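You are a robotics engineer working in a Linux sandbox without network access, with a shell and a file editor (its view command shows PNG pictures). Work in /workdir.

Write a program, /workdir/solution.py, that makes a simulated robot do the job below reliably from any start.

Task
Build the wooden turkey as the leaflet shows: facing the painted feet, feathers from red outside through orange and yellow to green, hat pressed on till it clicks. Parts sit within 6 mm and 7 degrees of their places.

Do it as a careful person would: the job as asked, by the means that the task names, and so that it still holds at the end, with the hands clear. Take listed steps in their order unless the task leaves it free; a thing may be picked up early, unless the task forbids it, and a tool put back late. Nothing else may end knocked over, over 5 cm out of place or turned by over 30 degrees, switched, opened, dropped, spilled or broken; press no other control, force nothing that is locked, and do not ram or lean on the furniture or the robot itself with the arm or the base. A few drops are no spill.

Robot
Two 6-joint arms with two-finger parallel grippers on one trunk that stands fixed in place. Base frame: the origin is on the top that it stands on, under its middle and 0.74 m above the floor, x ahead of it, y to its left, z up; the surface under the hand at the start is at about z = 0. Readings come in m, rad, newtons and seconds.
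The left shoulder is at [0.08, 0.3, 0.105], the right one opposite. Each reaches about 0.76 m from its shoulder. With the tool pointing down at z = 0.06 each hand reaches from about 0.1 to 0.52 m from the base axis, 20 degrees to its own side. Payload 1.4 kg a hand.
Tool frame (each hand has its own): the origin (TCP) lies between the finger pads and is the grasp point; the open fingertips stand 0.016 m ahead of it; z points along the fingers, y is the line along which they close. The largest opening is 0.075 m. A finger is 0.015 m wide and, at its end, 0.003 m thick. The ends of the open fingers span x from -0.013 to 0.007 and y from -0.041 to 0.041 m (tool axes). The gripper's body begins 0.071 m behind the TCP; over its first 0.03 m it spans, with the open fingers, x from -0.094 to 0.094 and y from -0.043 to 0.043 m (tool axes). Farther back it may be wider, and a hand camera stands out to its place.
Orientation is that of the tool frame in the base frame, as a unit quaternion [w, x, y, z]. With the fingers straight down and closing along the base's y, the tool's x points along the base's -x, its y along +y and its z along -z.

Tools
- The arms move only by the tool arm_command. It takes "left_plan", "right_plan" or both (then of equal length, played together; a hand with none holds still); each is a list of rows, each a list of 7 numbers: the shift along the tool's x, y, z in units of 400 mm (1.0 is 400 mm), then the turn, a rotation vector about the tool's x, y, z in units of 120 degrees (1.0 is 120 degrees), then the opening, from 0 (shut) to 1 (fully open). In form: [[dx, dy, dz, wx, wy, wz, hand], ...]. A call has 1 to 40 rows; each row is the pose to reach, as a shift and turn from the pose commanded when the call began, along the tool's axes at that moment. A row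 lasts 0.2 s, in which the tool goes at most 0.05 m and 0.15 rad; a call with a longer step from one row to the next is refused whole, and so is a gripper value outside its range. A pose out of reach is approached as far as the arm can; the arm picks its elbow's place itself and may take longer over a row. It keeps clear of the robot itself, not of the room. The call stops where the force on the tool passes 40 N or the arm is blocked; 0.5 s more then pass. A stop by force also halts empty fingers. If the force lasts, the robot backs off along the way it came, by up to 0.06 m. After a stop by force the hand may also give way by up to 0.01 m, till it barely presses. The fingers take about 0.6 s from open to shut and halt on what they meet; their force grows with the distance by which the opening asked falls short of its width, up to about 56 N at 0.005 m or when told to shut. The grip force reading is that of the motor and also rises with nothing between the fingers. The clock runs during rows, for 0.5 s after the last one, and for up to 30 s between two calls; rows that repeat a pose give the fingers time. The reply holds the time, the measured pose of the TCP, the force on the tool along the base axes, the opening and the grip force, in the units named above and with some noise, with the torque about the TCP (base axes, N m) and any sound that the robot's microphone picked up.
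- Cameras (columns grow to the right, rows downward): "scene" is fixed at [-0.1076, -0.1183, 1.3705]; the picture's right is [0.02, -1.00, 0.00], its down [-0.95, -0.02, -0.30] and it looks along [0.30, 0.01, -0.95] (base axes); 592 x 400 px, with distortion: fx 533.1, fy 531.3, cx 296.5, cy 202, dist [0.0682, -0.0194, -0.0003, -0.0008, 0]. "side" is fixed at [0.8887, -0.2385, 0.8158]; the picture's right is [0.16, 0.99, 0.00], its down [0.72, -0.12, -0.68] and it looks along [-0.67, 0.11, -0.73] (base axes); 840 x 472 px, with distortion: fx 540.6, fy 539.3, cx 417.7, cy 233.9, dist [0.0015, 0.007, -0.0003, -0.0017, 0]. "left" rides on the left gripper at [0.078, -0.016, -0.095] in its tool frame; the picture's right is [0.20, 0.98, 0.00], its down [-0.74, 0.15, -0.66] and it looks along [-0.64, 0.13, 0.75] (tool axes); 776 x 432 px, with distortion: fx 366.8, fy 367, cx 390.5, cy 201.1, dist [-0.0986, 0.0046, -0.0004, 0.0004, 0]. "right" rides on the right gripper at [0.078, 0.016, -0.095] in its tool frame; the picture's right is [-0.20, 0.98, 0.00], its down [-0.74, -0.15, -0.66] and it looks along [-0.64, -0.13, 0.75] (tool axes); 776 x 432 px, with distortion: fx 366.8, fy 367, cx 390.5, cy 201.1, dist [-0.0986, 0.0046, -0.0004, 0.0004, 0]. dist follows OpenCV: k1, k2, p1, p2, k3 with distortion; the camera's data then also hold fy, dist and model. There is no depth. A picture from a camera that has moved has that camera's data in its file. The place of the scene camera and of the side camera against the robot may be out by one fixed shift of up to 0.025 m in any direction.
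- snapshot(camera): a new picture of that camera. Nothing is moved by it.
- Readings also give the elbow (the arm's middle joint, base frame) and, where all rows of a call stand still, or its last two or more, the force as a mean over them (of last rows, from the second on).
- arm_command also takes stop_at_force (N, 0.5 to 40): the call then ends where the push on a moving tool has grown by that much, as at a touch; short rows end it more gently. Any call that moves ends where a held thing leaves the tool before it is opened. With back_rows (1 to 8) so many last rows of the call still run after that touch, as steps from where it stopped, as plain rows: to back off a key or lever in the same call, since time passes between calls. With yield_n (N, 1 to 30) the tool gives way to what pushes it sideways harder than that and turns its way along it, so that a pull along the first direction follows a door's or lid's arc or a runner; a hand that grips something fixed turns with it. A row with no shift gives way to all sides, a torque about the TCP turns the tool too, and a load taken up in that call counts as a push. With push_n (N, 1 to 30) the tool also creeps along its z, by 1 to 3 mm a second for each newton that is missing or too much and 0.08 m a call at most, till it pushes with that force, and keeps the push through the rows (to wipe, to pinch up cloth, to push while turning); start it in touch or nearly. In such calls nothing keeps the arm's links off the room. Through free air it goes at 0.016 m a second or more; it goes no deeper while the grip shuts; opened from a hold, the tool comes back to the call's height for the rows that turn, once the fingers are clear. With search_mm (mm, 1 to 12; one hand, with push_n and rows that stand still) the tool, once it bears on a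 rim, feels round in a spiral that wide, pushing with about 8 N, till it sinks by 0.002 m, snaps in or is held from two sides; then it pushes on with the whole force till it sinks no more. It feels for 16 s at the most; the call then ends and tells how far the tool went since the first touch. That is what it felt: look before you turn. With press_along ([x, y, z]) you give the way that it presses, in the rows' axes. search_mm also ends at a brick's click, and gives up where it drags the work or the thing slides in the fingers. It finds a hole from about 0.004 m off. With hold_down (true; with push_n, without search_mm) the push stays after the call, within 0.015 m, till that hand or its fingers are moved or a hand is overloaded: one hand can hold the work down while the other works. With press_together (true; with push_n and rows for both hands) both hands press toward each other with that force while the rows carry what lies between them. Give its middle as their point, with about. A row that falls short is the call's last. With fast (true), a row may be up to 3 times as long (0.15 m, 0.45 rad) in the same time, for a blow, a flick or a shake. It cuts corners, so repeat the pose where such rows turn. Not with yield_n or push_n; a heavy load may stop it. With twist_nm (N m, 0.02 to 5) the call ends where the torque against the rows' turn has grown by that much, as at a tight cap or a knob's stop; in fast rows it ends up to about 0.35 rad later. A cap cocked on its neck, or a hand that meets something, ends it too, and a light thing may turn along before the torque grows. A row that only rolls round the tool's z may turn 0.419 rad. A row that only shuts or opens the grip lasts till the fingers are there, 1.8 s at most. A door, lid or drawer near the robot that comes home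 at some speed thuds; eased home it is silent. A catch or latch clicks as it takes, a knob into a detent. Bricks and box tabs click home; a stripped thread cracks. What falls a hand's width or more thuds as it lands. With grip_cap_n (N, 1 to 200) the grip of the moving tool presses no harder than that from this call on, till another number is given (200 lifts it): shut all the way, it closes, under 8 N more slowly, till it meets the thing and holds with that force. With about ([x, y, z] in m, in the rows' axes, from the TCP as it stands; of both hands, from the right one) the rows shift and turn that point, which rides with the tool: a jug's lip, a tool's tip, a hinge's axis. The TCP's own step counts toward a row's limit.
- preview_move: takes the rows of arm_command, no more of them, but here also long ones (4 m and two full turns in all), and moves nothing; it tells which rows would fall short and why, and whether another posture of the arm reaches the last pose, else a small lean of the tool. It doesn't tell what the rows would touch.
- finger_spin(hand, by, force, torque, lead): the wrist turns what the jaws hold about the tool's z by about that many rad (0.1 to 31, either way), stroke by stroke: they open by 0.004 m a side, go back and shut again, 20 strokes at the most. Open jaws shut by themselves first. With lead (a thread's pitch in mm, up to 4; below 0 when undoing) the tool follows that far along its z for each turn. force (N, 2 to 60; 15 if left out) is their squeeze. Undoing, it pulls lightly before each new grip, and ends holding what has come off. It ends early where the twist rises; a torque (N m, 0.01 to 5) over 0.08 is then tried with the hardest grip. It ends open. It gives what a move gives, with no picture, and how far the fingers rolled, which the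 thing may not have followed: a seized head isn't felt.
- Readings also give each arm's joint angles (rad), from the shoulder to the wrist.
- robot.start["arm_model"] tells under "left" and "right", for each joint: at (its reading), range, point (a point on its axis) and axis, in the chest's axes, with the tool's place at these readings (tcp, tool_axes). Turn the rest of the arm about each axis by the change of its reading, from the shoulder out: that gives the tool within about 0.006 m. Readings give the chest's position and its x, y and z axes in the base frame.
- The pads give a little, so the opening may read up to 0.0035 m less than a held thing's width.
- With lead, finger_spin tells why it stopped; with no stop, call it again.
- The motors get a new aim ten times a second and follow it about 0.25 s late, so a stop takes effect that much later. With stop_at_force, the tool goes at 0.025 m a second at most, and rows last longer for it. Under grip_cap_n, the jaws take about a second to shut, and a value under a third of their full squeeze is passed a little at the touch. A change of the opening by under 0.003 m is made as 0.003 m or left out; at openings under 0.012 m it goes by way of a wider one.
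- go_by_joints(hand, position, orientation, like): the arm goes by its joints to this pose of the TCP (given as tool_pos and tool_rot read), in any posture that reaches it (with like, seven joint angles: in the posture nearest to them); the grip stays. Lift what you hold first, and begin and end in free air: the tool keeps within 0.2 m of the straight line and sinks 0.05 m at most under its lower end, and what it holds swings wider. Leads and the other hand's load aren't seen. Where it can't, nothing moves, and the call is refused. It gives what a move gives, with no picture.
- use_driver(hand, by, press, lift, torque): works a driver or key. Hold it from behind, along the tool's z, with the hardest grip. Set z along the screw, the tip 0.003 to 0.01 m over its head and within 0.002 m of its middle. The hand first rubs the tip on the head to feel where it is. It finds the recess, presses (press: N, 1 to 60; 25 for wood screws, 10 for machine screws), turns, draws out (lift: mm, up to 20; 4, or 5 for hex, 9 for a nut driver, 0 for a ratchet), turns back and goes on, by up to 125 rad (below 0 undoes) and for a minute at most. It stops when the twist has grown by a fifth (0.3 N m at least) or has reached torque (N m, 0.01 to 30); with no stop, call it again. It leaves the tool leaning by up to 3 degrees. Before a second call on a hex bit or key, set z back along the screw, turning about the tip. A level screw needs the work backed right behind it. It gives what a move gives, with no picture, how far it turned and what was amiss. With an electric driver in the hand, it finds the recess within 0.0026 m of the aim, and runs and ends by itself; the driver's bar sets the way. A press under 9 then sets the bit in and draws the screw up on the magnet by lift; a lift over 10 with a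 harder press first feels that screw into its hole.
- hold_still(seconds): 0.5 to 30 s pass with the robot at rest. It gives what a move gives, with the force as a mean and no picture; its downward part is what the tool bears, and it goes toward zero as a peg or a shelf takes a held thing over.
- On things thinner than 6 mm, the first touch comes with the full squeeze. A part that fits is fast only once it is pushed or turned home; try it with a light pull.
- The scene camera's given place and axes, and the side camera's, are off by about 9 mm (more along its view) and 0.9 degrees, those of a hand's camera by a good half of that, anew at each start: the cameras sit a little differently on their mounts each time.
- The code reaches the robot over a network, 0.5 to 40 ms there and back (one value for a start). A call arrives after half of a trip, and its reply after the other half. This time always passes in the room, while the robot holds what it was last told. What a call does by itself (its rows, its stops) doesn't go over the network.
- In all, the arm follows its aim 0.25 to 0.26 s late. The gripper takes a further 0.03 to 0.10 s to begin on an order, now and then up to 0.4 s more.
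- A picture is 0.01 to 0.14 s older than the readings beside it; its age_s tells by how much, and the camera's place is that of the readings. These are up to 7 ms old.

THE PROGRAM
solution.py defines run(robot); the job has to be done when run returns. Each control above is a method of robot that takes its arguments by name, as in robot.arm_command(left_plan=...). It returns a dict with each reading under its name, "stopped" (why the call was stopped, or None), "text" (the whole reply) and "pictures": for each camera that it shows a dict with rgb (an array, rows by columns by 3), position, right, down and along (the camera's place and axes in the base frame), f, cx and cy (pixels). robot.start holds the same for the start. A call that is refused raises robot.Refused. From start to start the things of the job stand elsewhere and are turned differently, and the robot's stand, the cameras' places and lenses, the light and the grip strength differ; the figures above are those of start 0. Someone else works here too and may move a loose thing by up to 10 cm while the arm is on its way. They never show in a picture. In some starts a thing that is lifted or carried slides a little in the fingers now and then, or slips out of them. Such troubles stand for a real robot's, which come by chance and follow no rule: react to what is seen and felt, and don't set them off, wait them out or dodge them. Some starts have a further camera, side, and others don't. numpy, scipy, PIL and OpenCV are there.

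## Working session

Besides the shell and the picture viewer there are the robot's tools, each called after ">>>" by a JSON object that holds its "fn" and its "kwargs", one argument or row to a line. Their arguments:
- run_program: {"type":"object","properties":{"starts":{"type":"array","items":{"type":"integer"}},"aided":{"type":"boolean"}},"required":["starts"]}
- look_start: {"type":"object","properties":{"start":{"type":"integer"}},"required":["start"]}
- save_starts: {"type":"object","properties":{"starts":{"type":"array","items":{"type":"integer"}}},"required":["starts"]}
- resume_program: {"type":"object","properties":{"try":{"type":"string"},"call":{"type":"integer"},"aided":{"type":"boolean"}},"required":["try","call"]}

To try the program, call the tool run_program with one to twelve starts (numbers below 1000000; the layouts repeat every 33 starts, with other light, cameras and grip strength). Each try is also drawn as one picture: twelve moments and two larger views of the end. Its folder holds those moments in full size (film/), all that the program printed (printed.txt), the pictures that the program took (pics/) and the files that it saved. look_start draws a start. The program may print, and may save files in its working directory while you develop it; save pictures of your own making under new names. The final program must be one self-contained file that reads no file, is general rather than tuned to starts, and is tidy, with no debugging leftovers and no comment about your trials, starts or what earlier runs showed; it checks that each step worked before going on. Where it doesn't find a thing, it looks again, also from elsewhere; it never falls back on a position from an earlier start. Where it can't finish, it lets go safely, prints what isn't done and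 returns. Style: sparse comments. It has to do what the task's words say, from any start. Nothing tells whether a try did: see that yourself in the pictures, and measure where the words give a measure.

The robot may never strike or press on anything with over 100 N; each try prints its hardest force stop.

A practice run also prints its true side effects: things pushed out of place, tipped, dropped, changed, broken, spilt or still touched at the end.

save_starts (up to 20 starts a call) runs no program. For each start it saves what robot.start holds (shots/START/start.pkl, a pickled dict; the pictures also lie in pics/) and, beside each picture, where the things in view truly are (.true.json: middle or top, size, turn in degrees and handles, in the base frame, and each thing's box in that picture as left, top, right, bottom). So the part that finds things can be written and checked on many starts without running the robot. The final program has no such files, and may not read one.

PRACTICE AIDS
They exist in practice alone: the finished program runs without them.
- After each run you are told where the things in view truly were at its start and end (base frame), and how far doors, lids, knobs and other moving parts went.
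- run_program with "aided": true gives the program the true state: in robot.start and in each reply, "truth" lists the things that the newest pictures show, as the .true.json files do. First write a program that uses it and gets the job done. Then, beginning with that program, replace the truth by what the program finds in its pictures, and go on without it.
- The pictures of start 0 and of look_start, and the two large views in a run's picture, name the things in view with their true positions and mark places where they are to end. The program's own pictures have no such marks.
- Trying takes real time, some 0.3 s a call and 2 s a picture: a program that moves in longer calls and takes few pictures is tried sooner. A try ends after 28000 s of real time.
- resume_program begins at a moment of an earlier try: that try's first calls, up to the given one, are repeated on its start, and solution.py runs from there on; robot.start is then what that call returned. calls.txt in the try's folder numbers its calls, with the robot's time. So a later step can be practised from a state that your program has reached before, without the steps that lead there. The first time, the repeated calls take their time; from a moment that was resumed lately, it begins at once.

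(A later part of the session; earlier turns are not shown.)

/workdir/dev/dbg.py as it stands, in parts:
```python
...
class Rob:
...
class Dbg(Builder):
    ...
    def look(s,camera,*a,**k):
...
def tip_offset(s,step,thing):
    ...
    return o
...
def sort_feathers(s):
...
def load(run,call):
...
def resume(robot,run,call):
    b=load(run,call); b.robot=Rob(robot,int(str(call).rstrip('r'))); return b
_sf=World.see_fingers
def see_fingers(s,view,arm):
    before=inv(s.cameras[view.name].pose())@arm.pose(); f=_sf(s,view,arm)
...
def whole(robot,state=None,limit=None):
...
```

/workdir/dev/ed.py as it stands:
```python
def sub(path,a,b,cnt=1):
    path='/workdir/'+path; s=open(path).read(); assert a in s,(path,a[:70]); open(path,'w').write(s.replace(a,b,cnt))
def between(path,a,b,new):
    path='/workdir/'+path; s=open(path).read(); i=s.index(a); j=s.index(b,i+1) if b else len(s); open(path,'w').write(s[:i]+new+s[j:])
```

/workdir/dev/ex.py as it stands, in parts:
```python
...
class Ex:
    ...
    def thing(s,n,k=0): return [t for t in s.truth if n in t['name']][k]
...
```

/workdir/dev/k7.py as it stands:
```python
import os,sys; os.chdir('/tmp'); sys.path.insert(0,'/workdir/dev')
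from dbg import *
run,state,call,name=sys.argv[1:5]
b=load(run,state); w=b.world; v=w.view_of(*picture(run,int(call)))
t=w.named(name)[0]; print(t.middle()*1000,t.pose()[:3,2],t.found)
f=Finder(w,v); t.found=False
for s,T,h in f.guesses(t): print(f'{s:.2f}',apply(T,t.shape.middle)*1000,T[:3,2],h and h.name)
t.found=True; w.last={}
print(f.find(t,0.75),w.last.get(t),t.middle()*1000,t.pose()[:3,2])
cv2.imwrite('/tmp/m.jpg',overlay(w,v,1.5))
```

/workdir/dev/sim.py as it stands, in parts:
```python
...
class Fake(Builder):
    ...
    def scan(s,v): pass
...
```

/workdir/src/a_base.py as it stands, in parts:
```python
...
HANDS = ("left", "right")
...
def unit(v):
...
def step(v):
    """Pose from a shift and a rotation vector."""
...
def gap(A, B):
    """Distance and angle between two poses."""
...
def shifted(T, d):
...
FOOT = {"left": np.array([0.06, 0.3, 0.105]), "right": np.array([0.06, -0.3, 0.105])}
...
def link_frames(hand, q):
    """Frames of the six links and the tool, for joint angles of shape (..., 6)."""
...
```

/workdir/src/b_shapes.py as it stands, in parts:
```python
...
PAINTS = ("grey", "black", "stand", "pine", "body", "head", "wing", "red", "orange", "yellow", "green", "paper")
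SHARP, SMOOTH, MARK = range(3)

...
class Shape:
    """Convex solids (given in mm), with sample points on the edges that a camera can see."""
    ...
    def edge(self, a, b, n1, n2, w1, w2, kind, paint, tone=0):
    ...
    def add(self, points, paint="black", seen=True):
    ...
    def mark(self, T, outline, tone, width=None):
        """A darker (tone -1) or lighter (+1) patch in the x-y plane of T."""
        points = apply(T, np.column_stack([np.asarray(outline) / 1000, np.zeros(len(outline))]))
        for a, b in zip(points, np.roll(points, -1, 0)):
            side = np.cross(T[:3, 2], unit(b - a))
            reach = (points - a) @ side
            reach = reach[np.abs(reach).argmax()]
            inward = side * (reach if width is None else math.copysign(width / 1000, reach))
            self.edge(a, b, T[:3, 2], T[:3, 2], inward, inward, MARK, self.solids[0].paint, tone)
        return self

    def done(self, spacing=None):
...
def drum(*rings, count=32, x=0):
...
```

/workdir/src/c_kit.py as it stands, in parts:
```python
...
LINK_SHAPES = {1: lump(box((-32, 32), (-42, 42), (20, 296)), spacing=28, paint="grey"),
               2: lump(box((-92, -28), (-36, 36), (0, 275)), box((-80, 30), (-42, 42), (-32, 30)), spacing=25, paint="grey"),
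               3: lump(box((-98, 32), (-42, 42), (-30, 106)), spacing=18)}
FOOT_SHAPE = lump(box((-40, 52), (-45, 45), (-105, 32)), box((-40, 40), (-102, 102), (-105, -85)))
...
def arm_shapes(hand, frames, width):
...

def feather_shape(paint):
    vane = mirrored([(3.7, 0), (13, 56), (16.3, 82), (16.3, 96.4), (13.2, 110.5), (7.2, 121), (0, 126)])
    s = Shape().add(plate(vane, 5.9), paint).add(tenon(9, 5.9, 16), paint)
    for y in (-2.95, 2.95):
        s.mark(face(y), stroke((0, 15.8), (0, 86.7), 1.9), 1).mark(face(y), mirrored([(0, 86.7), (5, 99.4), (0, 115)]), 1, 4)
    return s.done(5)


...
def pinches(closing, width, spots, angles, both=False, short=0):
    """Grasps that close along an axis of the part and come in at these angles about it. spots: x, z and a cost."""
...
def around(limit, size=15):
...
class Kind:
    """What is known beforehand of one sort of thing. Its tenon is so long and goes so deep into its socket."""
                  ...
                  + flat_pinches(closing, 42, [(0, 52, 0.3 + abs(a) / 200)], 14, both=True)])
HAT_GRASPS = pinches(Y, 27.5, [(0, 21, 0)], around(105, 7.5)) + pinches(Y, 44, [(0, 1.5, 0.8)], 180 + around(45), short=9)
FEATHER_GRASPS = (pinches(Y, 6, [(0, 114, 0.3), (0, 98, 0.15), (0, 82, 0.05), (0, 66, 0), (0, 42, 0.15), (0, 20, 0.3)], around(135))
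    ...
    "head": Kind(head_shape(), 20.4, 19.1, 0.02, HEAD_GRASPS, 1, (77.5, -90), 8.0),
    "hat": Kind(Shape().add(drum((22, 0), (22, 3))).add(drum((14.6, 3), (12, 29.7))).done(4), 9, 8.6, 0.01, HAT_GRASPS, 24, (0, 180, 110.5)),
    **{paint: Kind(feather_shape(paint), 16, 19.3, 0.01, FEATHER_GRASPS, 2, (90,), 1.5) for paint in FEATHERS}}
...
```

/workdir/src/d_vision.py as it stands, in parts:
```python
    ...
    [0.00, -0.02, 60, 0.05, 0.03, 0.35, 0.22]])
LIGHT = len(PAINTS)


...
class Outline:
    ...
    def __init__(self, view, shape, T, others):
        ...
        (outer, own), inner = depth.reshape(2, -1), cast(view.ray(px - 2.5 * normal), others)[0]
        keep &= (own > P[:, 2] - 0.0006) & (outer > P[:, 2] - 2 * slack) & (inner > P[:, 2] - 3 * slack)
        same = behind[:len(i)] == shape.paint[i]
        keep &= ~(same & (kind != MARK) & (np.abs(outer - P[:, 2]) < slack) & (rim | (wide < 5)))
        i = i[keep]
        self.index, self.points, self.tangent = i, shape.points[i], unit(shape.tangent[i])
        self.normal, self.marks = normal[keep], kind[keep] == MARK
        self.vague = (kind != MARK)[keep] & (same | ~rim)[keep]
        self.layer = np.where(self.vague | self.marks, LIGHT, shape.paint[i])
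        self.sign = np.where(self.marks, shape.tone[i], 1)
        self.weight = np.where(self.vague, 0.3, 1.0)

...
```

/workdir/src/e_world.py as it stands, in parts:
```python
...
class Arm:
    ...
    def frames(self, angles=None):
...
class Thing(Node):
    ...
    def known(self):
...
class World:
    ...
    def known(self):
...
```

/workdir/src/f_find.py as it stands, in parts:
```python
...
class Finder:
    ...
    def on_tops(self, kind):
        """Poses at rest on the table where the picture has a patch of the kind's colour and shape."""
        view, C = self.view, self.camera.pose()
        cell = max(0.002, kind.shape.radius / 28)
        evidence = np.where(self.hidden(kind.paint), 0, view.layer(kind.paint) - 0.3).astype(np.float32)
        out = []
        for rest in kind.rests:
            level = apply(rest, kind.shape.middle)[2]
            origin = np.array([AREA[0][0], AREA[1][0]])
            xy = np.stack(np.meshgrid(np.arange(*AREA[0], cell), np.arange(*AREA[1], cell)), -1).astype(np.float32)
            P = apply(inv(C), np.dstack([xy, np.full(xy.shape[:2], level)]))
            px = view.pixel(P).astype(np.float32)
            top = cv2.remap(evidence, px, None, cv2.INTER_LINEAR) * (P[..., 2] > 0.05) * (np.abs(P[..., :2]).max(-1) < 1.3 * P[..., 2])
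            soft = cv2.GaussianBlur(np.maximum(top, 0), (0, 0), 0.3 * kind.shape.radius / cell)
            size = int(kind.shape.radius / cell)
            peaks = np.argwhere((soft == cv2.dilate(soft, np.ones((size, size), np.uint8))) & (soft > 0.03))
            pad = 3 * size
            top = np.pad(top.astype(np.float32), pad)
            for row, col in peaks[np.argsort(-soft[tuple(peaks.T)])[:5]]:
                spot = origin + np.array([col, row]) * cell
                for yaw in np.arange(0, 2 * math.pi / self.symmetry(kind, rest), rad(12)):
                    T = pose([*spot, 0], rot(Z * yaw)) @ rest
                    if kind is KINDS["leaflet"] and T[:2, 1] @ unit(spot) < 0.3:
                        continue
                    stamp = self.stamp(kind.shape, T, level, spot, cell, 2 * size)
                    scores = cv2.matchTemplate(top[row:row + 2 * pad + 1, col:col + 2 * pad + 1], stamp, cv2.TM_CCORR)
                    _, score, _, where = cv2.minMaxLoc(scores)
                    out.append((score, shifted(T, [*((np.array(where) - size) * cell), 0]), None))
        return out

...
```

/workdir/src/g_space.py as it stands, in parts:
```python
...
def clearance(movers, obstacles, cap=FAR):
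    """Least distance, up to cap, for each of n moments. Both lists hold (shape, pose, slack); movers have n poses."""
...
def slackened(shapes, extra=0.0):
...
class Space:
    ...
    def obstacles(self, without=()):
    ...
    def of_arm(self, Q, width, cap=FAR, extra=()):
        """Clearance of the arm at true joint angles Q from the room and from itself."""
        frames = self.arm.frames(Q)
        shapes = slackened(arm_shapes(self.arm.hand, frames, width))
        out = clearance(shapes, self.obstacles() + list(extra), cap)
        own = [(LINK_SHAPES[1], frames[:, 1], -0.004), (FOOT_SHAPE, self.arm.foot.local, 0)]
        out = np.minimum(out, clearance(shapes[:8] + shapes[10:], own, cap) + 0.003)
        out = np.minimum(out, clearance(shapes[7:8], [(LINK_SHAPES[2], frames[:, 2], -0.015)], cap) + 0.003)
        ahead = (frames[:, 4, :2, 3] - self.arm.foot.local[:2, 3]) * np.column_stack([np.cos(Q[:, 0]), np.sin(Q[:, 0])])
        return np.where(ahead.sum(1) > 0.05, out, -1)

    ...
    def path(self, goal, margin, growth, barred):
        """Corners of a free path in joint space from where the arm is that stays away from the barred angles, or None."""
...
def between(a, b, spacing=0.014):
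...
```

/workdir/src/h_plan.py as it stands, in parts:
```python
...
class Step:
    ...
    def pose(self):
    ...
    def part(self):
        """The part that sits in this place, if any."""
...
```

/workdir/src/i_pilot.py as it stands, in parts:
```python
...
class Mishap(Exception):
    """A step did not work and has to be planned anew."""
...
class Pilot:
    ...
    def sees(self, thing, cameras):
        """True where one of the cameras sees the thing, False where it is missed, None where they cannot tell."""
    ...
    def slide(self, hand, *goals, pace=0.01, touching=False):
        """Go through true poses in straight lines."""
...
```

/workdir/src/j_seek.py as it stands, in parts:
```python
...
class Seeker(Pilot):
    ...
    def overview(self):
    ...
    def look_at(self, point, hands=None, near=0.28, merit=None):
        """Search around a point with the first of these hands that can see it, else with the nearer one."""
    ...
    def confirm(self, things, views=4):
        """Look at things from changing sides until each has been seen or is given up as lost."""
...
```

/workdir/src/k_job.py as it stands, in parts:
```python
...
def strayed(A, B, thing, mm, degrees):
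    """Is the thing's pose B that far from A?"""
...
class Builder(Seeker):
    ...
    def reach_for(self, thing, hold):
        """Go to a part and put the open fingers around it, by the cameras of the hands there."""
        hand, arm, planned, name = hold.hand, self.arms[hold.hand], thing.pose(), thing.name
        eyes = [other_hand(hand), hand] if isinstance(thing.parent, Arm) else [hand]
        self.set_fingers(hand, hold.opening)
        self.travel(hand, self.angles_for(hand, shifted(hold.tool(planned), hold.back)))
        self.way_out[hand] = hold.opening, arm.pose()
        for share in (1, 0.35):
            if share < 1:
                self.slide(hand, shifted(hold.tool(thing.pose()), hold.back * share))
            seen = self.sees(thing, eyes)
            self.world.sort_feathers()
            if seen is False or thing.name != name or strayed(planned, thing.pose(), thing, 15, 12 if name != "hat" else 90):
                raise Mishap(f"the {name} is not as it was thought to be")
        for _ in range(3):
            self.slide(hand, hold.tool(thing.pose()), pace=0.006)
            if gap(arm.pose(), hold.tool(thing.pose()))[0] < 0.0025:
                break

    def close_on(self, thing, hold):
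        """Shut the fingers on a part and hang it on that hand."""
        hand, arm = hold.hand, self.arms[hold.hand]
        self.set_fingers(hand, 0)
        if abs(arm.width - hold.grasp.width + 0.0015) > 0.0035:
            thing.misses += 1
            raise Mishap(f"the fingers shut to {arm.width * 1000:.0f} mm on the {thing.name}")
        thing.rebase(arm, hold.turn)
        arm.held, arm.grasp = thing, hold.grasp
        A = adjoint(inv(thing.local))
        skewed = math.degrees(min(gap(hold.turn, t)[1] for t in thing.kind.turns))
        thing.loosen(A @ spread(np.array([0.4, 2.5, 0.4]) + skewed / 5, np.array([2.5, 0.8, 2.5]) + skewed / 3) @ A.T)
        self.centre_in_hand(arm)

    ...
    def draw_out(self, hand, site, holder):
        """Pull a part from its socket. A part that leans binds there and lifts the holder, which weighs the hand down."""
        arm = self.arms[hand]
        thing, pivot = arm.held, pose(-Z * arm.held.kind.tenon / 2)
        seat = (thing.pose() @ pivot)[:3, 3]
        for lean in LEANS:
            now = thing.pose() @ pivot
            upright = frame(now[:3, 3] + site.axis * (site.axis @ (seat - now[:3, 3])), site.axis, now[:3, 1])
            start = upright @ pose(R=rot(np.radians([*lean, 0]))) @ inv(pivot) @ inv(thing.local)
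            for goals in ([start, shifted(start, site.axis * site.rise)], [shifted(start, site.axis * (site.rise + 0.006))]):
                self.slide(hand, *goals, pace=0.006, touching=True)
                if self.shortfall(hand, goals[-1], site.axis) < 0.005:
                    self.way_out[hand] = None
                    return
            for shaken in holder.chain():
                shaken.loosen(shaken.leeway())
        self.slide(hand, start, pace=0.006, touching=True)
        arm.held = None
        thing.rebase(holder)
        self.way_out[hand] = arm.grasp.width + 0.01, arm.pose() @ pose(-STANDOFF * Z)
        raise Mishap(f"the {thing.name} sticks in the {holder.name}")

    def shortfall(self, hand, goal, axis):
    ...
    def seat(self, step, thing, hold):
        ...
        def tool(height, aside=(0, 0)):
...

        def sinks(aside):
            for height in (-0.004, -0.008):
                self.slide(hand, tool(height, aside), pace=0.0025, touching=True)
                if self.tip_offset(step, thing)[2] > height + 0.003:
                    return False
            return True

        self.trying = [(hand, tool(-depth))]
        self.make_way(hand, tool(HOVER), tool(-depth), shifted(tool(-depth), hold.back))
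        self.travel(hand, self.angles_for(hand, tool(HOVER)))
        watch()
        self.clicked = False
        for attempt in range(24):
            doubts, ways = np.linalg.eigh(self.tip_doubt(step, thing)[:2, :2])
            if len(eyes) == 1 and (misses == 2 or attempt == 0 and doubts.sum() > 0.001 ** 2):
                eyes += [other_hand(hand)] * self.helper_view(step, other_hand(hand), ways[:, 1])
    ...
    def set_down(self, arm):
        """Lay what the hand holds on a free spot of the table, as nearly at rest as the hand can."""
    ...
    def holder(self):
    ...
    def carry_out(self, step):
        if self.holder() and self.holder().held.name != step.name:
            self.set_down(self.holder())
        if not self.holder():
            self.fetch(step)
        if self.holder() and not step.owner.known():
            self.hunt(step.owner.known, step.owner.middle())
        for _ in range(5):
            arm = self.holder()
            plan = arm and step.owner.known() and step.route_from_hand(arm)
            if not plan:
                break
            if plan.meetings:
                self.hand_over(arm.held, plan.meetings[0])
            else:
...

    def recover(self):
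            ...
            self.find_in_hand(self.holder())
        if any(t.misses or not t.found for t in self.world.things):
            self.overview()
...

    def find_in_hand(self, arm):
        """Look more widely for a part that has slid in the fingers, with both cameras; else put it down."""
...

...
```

View /tmp/m.jpg

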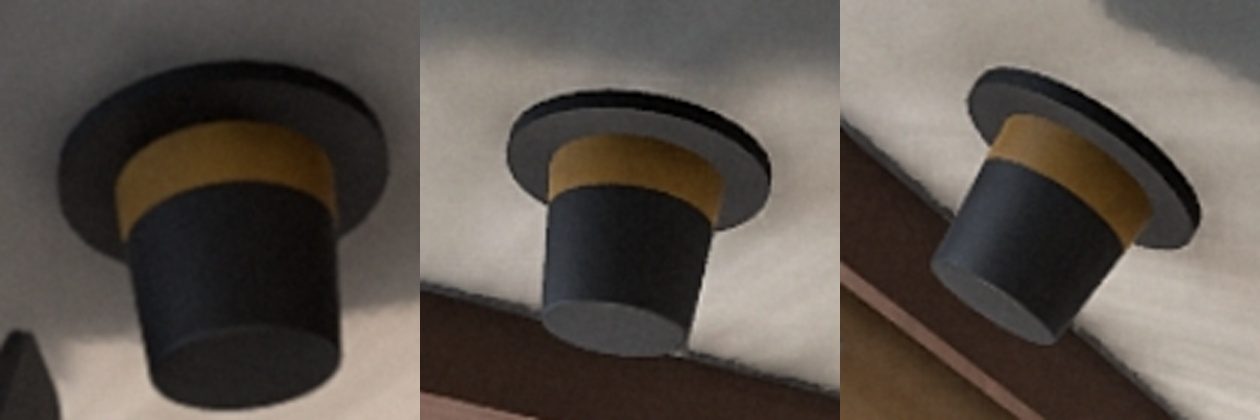

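```bash
cd /workdir; python3 - <<'E'
import sys; sys.path.insert(0,'dev')
from ed import *
sub('src/b_shapes.py','SHARP, SMOOTH, MARK = range(3)','LIGHT = len(PAINTS)\nSHARP, SMOOTH, MARK = range(3)')
sub('src/b_shapes.py','MARK, self.solids[0].paint, tone)','MARK, LIGHT, tone)')
sub('src/d_vision.py','LIGHT = len(PAINTS)\n','')
sub('src/d_vision.py','np.where(self.vague | self.marks, LIGHT, shape.paint[i])','np.where(self.vague, LIGHT, shape.paint[i])')
sub('src/c_kit.py','def feather_shape(paint):','''def hat_shape():
    rings = (14.6, 3), (13.8, 11.3), (12, 29.7)
    s = Shape().add(drum((22, 0), (22, 3))).add(drum(*rings[:2]), "yellow").add(drum(*rings[1:]))
    for ring, other in itertools.permutations(np.array(drum(ring)) / 1000 for ring in rings[:2]):
        for a, b, inward in zip(ring, np.roll(ring, -1, 0), other - ring):
            normal = unit((a + b) * [1, 1, 0])
            s.edge(a, b, normal, normal, inward, inward, MARK, PAINTS.index("yellow"), 1)
    return s.done(4)


def feather_shape(paint):''')
sub('src/c_kit.py','Kind(Shape().add(drum((22, 0), (22, 3))).add(drum((14.6, 3), (12, 29.7))).done(4), 9','Kind(hat_shape(), 9')
sub('src/c_kit.py','''HAT_GRASPS = pinches(Y, 27.5, [(0, 21, 0)], around(105, 7.5)) + pinches(Y, 44, [(0, 1.5, 0.8)], 180 + around(45), short=9)''',
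'''HAT_GRASPS = ([g for a in around(105, 7.5) for g in pinches(Y, 27.5, [(0, 25 - max(abs(a) - 45, 0) / 15, 0)], [a])]
              + pinches(Y, 44, [(0, 1.5, 0.8)], 180 + around(45), short=9))''')
# finder: upright things are likelier
sub('src/f_find.py','''                    out.append((score, shifted(T, [*((np.array(where) - size) * cell), 0]), None))''',
'''                    out.append((score * (1.4 if rest[2, 2] > 0.99 else 1), shifted(T, [*((np.array(where) - size) * cell), 0]), None))''')
# self-collision on the readings
between('src/g_space.py','        own = [(LINK_SHAPES[1], frames[:, 1], -0.004)','        ahead =','''        frames = link_frames(self.arm.hand, Q - self.arm.errors[:6])
        shapes = slackened(arm_shapes(self.arm.hand, frames, width))
        own = [(LINK_SHAPES[1], frames[:, 1], -0.004), (FOOT_SHAPE, pose(FOOT[self.arm.hand]), 0.011)]
        out = np.minimum(out, clearance(shapes[:8] + shapes[10:], own, cap) + 0.003)
        out = np.minimum(out, clearance(shapes[7:8], [(LINK_SHAPES[2], frames[:, 2], -0.015)], cap) + 0.003)
''')
sub('src/g_space.py','''        frames = self.arm.frames(Q)
        shapes = slackened(arm_shapes(self.arm.hand, frames, width))
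        out = clearance(shapes, self.obstacles() + list(extra), cap)
''','''        out = clearance(slackened(arm_shapes(self.arm.hand, self.arm.frames(Q), width)), self.obstacles() + list(extra), cap)
''')
sub('src/g_space.py','self.arm.foot.local[:2, 3]) * np.column','FOOT[self.arm.hand][:2]) * np.column')
sub('src/g_space.py','"""Clearance of the arm at true joint angles Q from the room and from itself."""','"""Clearance of the arm at true joint angles Q from the room, and from itself as the robot reckons it."""')

# reach: look again at the part itself
between('src/k_job.py','''        for share in (1, 0.35):''','''    def close_on''','''        for share in (1, 0.35, 0, 0, 0):
            if share < 1:
                self.slide(hand, shifted(hold.tool(thing.pose()), hold.back * share), pace=0.01 if share else 0.006)
            seen = self.sees(thing, eyes)
            self.world.sort_feathers()
            if seen is False or thing.name != name or strayed(planned, thing.pose(), thing, 15, 12 if name != "hat" else 90):
                raise Mishap(f"the {name} is not as it was thought to be")
            if gap(arm.pose(), hold.tool(thing.pose()))[0] < 0.0025:
                break

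''')
sub('src/k_job.py','''            for goals in ([start, shifted(start, site.axis * site.rise)], [shifted(start, site.axis * (site.rise + 0.006))]):
                self.slide(hand, *goals, pace=0.006, touching=True)
                if self.shortfall(hand, goals[-1], site.axis) < 0.005:
                    self.way_out[hand] = None
                    return
''','''            out = shifted(start, site.axis * site.rise)
            self.slide(hand, start, out, pace=0.006, touching=True)
            if self.shortfall(hand, out, site.axis) > 0.005:
                self.slide(hand, shifted(out, site.axis * 0.008), pace=0.006, touching=True)
            if self.shortfall(hand, out, site.axis) < 0.005 and self.reply[hand + "_wrist_force"] @ site.axis > -4.5 - 10 * thing.kind.mass:
                self.way_out[hand] = None
                return
''')
sub('src/k_job.py','''        if self.holder() and self.holder().held.name != step.name:
            self.set_down(self.holder())
''','''        if self.holder() and self.holder().held.name != step.name:
            self.look_at(step.pose()[:3, 3], near=0.22)
            if step.part():
                return
            self.set_down(self.holder())
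''')
between('src/k_job.py','''        if any(t.misses or not t.found for t in self.world.things):''','''    def find_in_hand''','''        if self.doubted():
            for hand in HANDS:
                self.scan(self.look(hand))
        doubted = self.doubted()
        if doubted or self.lost_lately():
            self.overview()
            self.confirm(doubted)

    def doubted(self):
        return [t for t in self.world.known() if t.misses and not isinstance(t.parent, Arm)]

''')
E
sed -i 's/if doubted or self.lost_lately():/if doubted or not all(t.found for t in self.world.things):/' src/k_job.py
python3 dev/k7.py 032_start2 340r 340 hat; python3 dev/k7.py 032_start2 346 345 hat; python3 dev/k7.py 032_start2 346 346 hat;python3 dev/k7.py 032_start6 593 593 hat; python3 dev/k7.py 032_start2 378r 378 hat
```

```text
[295.4  28.5  16.2] [ 0.2 -0.9 -0.4] True
0.67 [294.   30.   14.8] [0. 0. 1.] None
0.37 [284.   46.   16.5] [-0.9  0.1 -0.4] None
0.36 [286.   46.   16.5] [-0.8 -0.5 -0.4] None
0.36 [302.   34.   16.5] [ 0.7  0.6 -0.4] None
0.35 [298.   24.   16.5] [ 0.9  0.1 -0.4] None
True (99/98,185,s9,x2)(25/23,184,s14,x0)(21/16,184,s15,x4)(16/16,184,s12,x7)(19/17,190,s13,x1) [293.6  33.7  15.1] [-0.  0.  1.]
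[295.4  28.4  16.2] [ 0.2 -0.9 -0.4] True
0.24 [296.   40.   16.5] [-0.2 -0.9 -0.4] None
0.23 [300.   38.   16.5] [-0.9 -0.3 -0.4] None
0.23 [294.   32.   14.8] [0. 0. 1.] None
0.20 [296.   32.   16.5] [ 0.4 -0.9 -0.4] None
0.20 [290.   34.   16.5] [-0.9  0.3 -0.4] None
True (56/28,25,s2,x0)(43/29,28,s2,x0)(88/68,25,s2,x0)(33/26,27,s2,x3)(59/52,27,s2,x0) [293.3  33.6  14.8] [-0.  0.  1.]
[295.4  28.4  16.2] [ 0.2 -0.9 -0.4] True
0.32 [282.   34.   16.5] [ 0.7  0.6 -0.4] None
0.30 [294.   34.   14.8] [0. 0. 1.] None
0.26 [290.   42.   16.5] [-0.2 -0.9 -0.4] None
0.21 [306.   30.   16.5] [ 0.9  0.3 -0.4] None
0.19 [300.   34.   16.5] [-0.6  0.8 -0.4] None
True (29/22,45,s3,x1)(100/94,48,s2,x0)(44/33,43,s3,x1)(55/49,44,s2,x0)(81/81,36,s2,x0) [293.9  33.3  14.8] [-0.  0.  1.]
[ 189.2 -237.6   14.6] [-0.  0.  1.] True
0.37 [ 190.  -238.    14.8] [0. 0. 1.] None
0.34 [ 184.  -228.    16.5] [ 0.9 -0.3 -0.4] None
0.31 [ 194.  -228.    16.5] [-0.9 -0.3 -0.4] None
0.25 [ 186.  -248.    16.5] [-0.6 -0.8 -0.4] None
0.23 [ 192.  -250.    16.5] [ 0.6 -0.8 -0.4] None
True (95/82,56,s2,x0)(45/18,44,s2,x1)(36/30,44,s2,x1)(60/44,51,s2,x0)(59/49,50,s2,x2) [ 189.8 -237.4   14.8] [-0.  0.  1.]
[295.5  27.6  16.2] [ 0.2 -0.9 -0.4] True
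0.74 [298.   24.   14.8] [0. 0. 1.] None
0.62 [286.   44.   14.8] [0. 0. 1.] None
0.44 [304.   14.   16.5] [-0.7 -0.6 -0.4] None
0.44 [304.   14.   16.5] [ 0.9  0.3 -0.4] None
0.44 [310.    6.   14.8] [ 0.  0. -1.] None
True (99/96,178,s8,x4)(99/97,178,s9,x6)(18/14,189,s12,x2)(19/15,171,s12,x4)(15/15,182,s7,x0) [293.4  32.7  15.1] [-0.  0.  1.]
```

View /tmp/m.jpg

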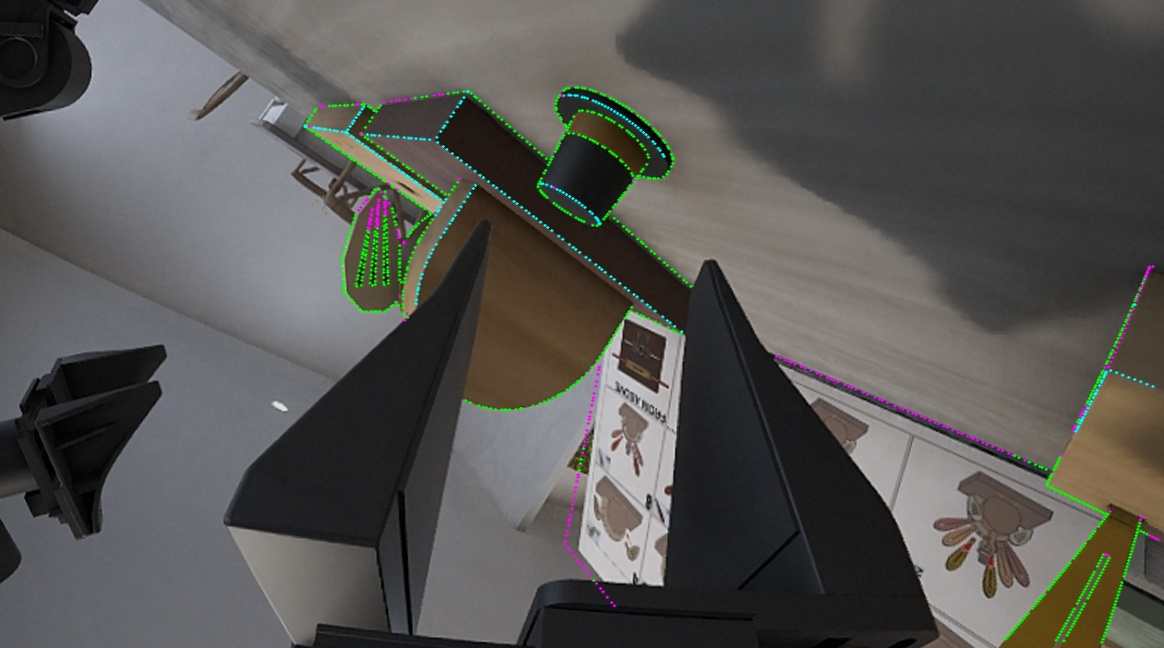

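```bash
cd /workdir; python3 - <<'E'
import sys; sys.path.insert(0,'dev')
from ed import *
between('src/k_job.py','        def sinks(aside):','        self.trying = [(hand, tool(-depth))]','''        def sinks(aside):
            for height in (-0.004, -0.008):
                for radius in (0, 0.0015, 0.003):
                    ring = [tool(height, aside + radius * np.array([math.cos(a), math.sin(a)])) for a in np.arange(9 if radius else 0) * math.pi / 4]
                    self.slide(hand, *ring, tool(height, aside), pace=0.0015 if radius else 0.0025, touching=True)
                    if self.tip_offset(step, thing)[2] < height + 0.003:
                        break
                else:
                    return False
            return True

''')
sub('dev/dbg.py',"b=load(run,call); b.robot=Rob(robot,int(str(call).rstrip('r'))); return b","""b=load(run,call); b.robot=Rob(robot,int(str(call).rstrip('r')))
    if run<'033': b.lead={h:np.array([-FRICTION,FRICTION]) for h in HANDS}
    return b""")
E
dev/L 032_start6 | grep "===\|> seat" | cut -c1-120 | head -14; ls runs/032_start6/state*
```

```text
=== step 0 tail call 22 t=34.8 real 46
 > seat call 37 tail right at [-6.6  0.  55.5] z[  3.  -0. -10.] w24 open54 cost0.3
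=== step 1 body call 56 t=68.7 real 87
 > seat call 71 body right at [-13.9  -0.   65.5] z[ 5. -0. -9.] w36 open52 cost1.7
=== step 2 wing call 103 t=122.7 real 151
 > seat call 120 wing right at [ 3.4  0.1 20.3] z[ 5.  0. -9.] w6 open36 cost2.3
=== step 3 wing call 164 t=197.6 real 236
 > seat call 225 wing right at [17.2 -0.1 20.5] z[10.  0. -2.] w6 open36 cost1.5
=== step 3 wing call 374 t=402.5 real 514
 > seat call 374 wing right at [17.2 -0.1 20.1] z[10.  0. -2.] w6 open36 cost2.1
=== step 4 head call 479 t=500.6 real 644
 > seat call 494 head right at [-1.1  4.3 53.1] z[  3. -10.  -1.] w42 open72 cost1.1
=== step 5 hat call 543 t=570.4 real 735
=== step 5 hat call 551 t=572.5 real 739
runs/032_start6/state_103.pkl
runs/032_start6/state_164.pkl
runs/032_start6/state_22.pkl
runs/032_start6/state_367r.pkl
runs/032_start6/state_374.pkl
runs/032_start6/state_479.pkl
runs/032_start6/state_543.pkl
runs/032_start6/state_551.pkl
runs/032_start6/state_551r.pkl
runs/032_start6/state_559.pkl
runs/032_start6/state_559r.pkl
runs/032_start6/state_56.pkl
runs/032_start6/state_563r.pkl
runs/032_start6/state_565.pkl
runs/032_start6/state_573.pkl
runs/032_start6/state_573r.pkl
runs/032_start6/state_583r.pkl
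runs/032_start6/state_593.pkl
runs/032_start6/state_603r.pkl
runs/032_start6/state_611.pkl
runs/032_start6/state_618r.pkl
runs/032_start6/state_624.pkl
runs/032_start6/state_627r.pkl
runs/032_start6/state_633.pkl
runs/032_start6/state_641.pkl
runs/032_start6/state_641r.pkl
runs/032_start6/state_648r.pkl
runs/032_start6/state_656.pkl
runs/032_start6/state_661r.pkl
runs/032_start6/state_667.pkl
```

```bash
cd /workdir; cat > dev/stub <<'E'
#!/bin/bash
# stub "args"
cat > /workdir/solution.py <<EOF
import os,sys; os.environ['OMP_NUM_THREADS']=os.environ['OPENBLAS_NUM_THREADS']='1'; sys.path.insert(0,'/workdir/dev')
from dbg import *
cv2.setNumThreads(1)
def run(robot): whole(robot${1:+,$1})
EOF
E
chmod +x dev/stub; dev/stub "state=('032_start6',374),limit=6"; cat solution.py | tail -1
```

```text
def run(robot): whole(robot,state=('032_start6',374),limit=6)
```

>>> {"fn": "resume_program", "kwargs": {
  "try": "032_start6",
  "call": 374
}}

```text
start 6: the program ran to its end; ended at 554 s after 130 calls; force stops 0; side effects: none; picture: runs/033_start6/film.png
truly, at the start (base frame, m): turkey stand middle [0.359, -0.16, 0.013], turned 128.0 degrees; tail block middle [0.317, -0.441, 0.069], turned -76.0 degrees; turkey body middle [0.287, -0.658, 0.053], turned 91.0 degrees; turkey wing middle [0.168, -0.463, 0.032], turned 104.0 degrees; turkey wing middle [0.194, -0.569, 0.032], turned -76.0 degrees; turkey head middle [0.4, -0.576, 0.01], turned 12.0 degrees; red feather middle [0.248, 0.103, 0.076], turned -74.0 degrees; orange feather middle [0.312, 0.206, 0.076], turned -74.0 degrees; yellow feather middle [0.357, 0.05, 0.076], turned -74.0 degrees; green feather middle [0.233, 0.155, 0.076], turned -74.0 degrees; yellow feather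 middle [0.327, 0.154, 0.076], turned -74.0 degrees; orange feather middle [0.263, 0.051, 0.076], turned -74.0 degrees; red feather middle [0.342, 0.102, 0.076], turned -74.0 degrees; turkey hat middle [0.17, -0.24, 0.015], turned 124.0 degrees; feather holder middle [0.289, 0.114, 0.011], turned -74.0 degrees; parts holder middle [0.254, -0.498, 0.013], turned -76.0 degrees
truly, at the end (base frame, m): turkey stand middle [0.359, -0.16, 0.013], turned 128.0 degrees; tail block middle [0.323, -0.188, 0.069], turned -52.0 degrees; turkey body middle [0.371, -0.151, 0.065], turned 128.0 degrees; turkey wing middle [0.408, -0.199, 0.08], turned -52.0 degrees; turkey wing middle [0.334, -0.103, 0.079], turned 128.0 degrees; turkey head middle [0.376, -0.146, 0.148], turned 128.0 degrees; red feather middle [0.248, 0.103, 0.076], turned -74.0 degrees; orange feather middle [0.312, 0.206, 0.076], turned -74.0 degrees; yellow feather middle [0.357, 0.05, 0.076], turned -74.0 degrees; green feather middle [0.233, 0.155, 0.076], turned -74.0 degrees; yellow feather middle [0.327, 0.154, 0.076], turned -74.0 degrees; orange feather middle [0.263, 0.051, 0.076], turned -74.0 degrees; red feather middle [0.342, 0.102, 0.076], turned -74.0 degrees; turkey hat middle [0.374, -0.148, 0.205], turned 60.0 degrees; parts holder middle [0.254, -0.498, 0.013], turned -76.0 degrees; feather holder middle [0.289, 0.114, 0.011], turned -74.0 degrees
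The turkey is built.
```

```bash
cd /workdir; ls; wc -l src/*.py; cat dev/stub; cat solution.py; ls runs | tail -20
```

```text
dev
pics
runs
shots
solution.py
src
start0
   205 src/a_base.py
   168 src/b_shapes.py
   225 src/c_kit.py
   284 src/d_vision.py
   350 src/e_world.py
   135 src/f_find.py
   157 src/g_space.py
   259 src/h_plan.py
   219 src/i_pilot.py
    73 src/j_seek.py
   392 src/k_job.py
  2467 total
#!/bin/bash
# stub "args"
cat > /workdir/solution.py <<EOF
import os,sys; os.environ['OMP_NUM_THREADS']=os.environ['OPENBLAS_NUM_THREADS']='1'; sys.path.insert(0,'/workdir/dev')
from dbg import *
cv2.setNumThreads(1)
def run(robot): whole(robot${1:+,$1})
EOF
import os,sys; os.environ['OMP_NUM_THREADS']=os.environ['OPENBLAS_NUM_THREADS']='1'; sys.path.insert(0,'/workdir/dev')
from dbg import *
cv2.setNumThreads(1)
def run(robot): whole(robot,state=('032_start6',374),limit=6)
023_start0
024_start0
025_start0
026_start0
027_start0
028_start0
028_start1
029_start1
029_start2
029_start3
029_start5
030_start1
031_start1
032_start1
032_start2
032_start3
032_start4
032_start5
032_start6
033_start6
```

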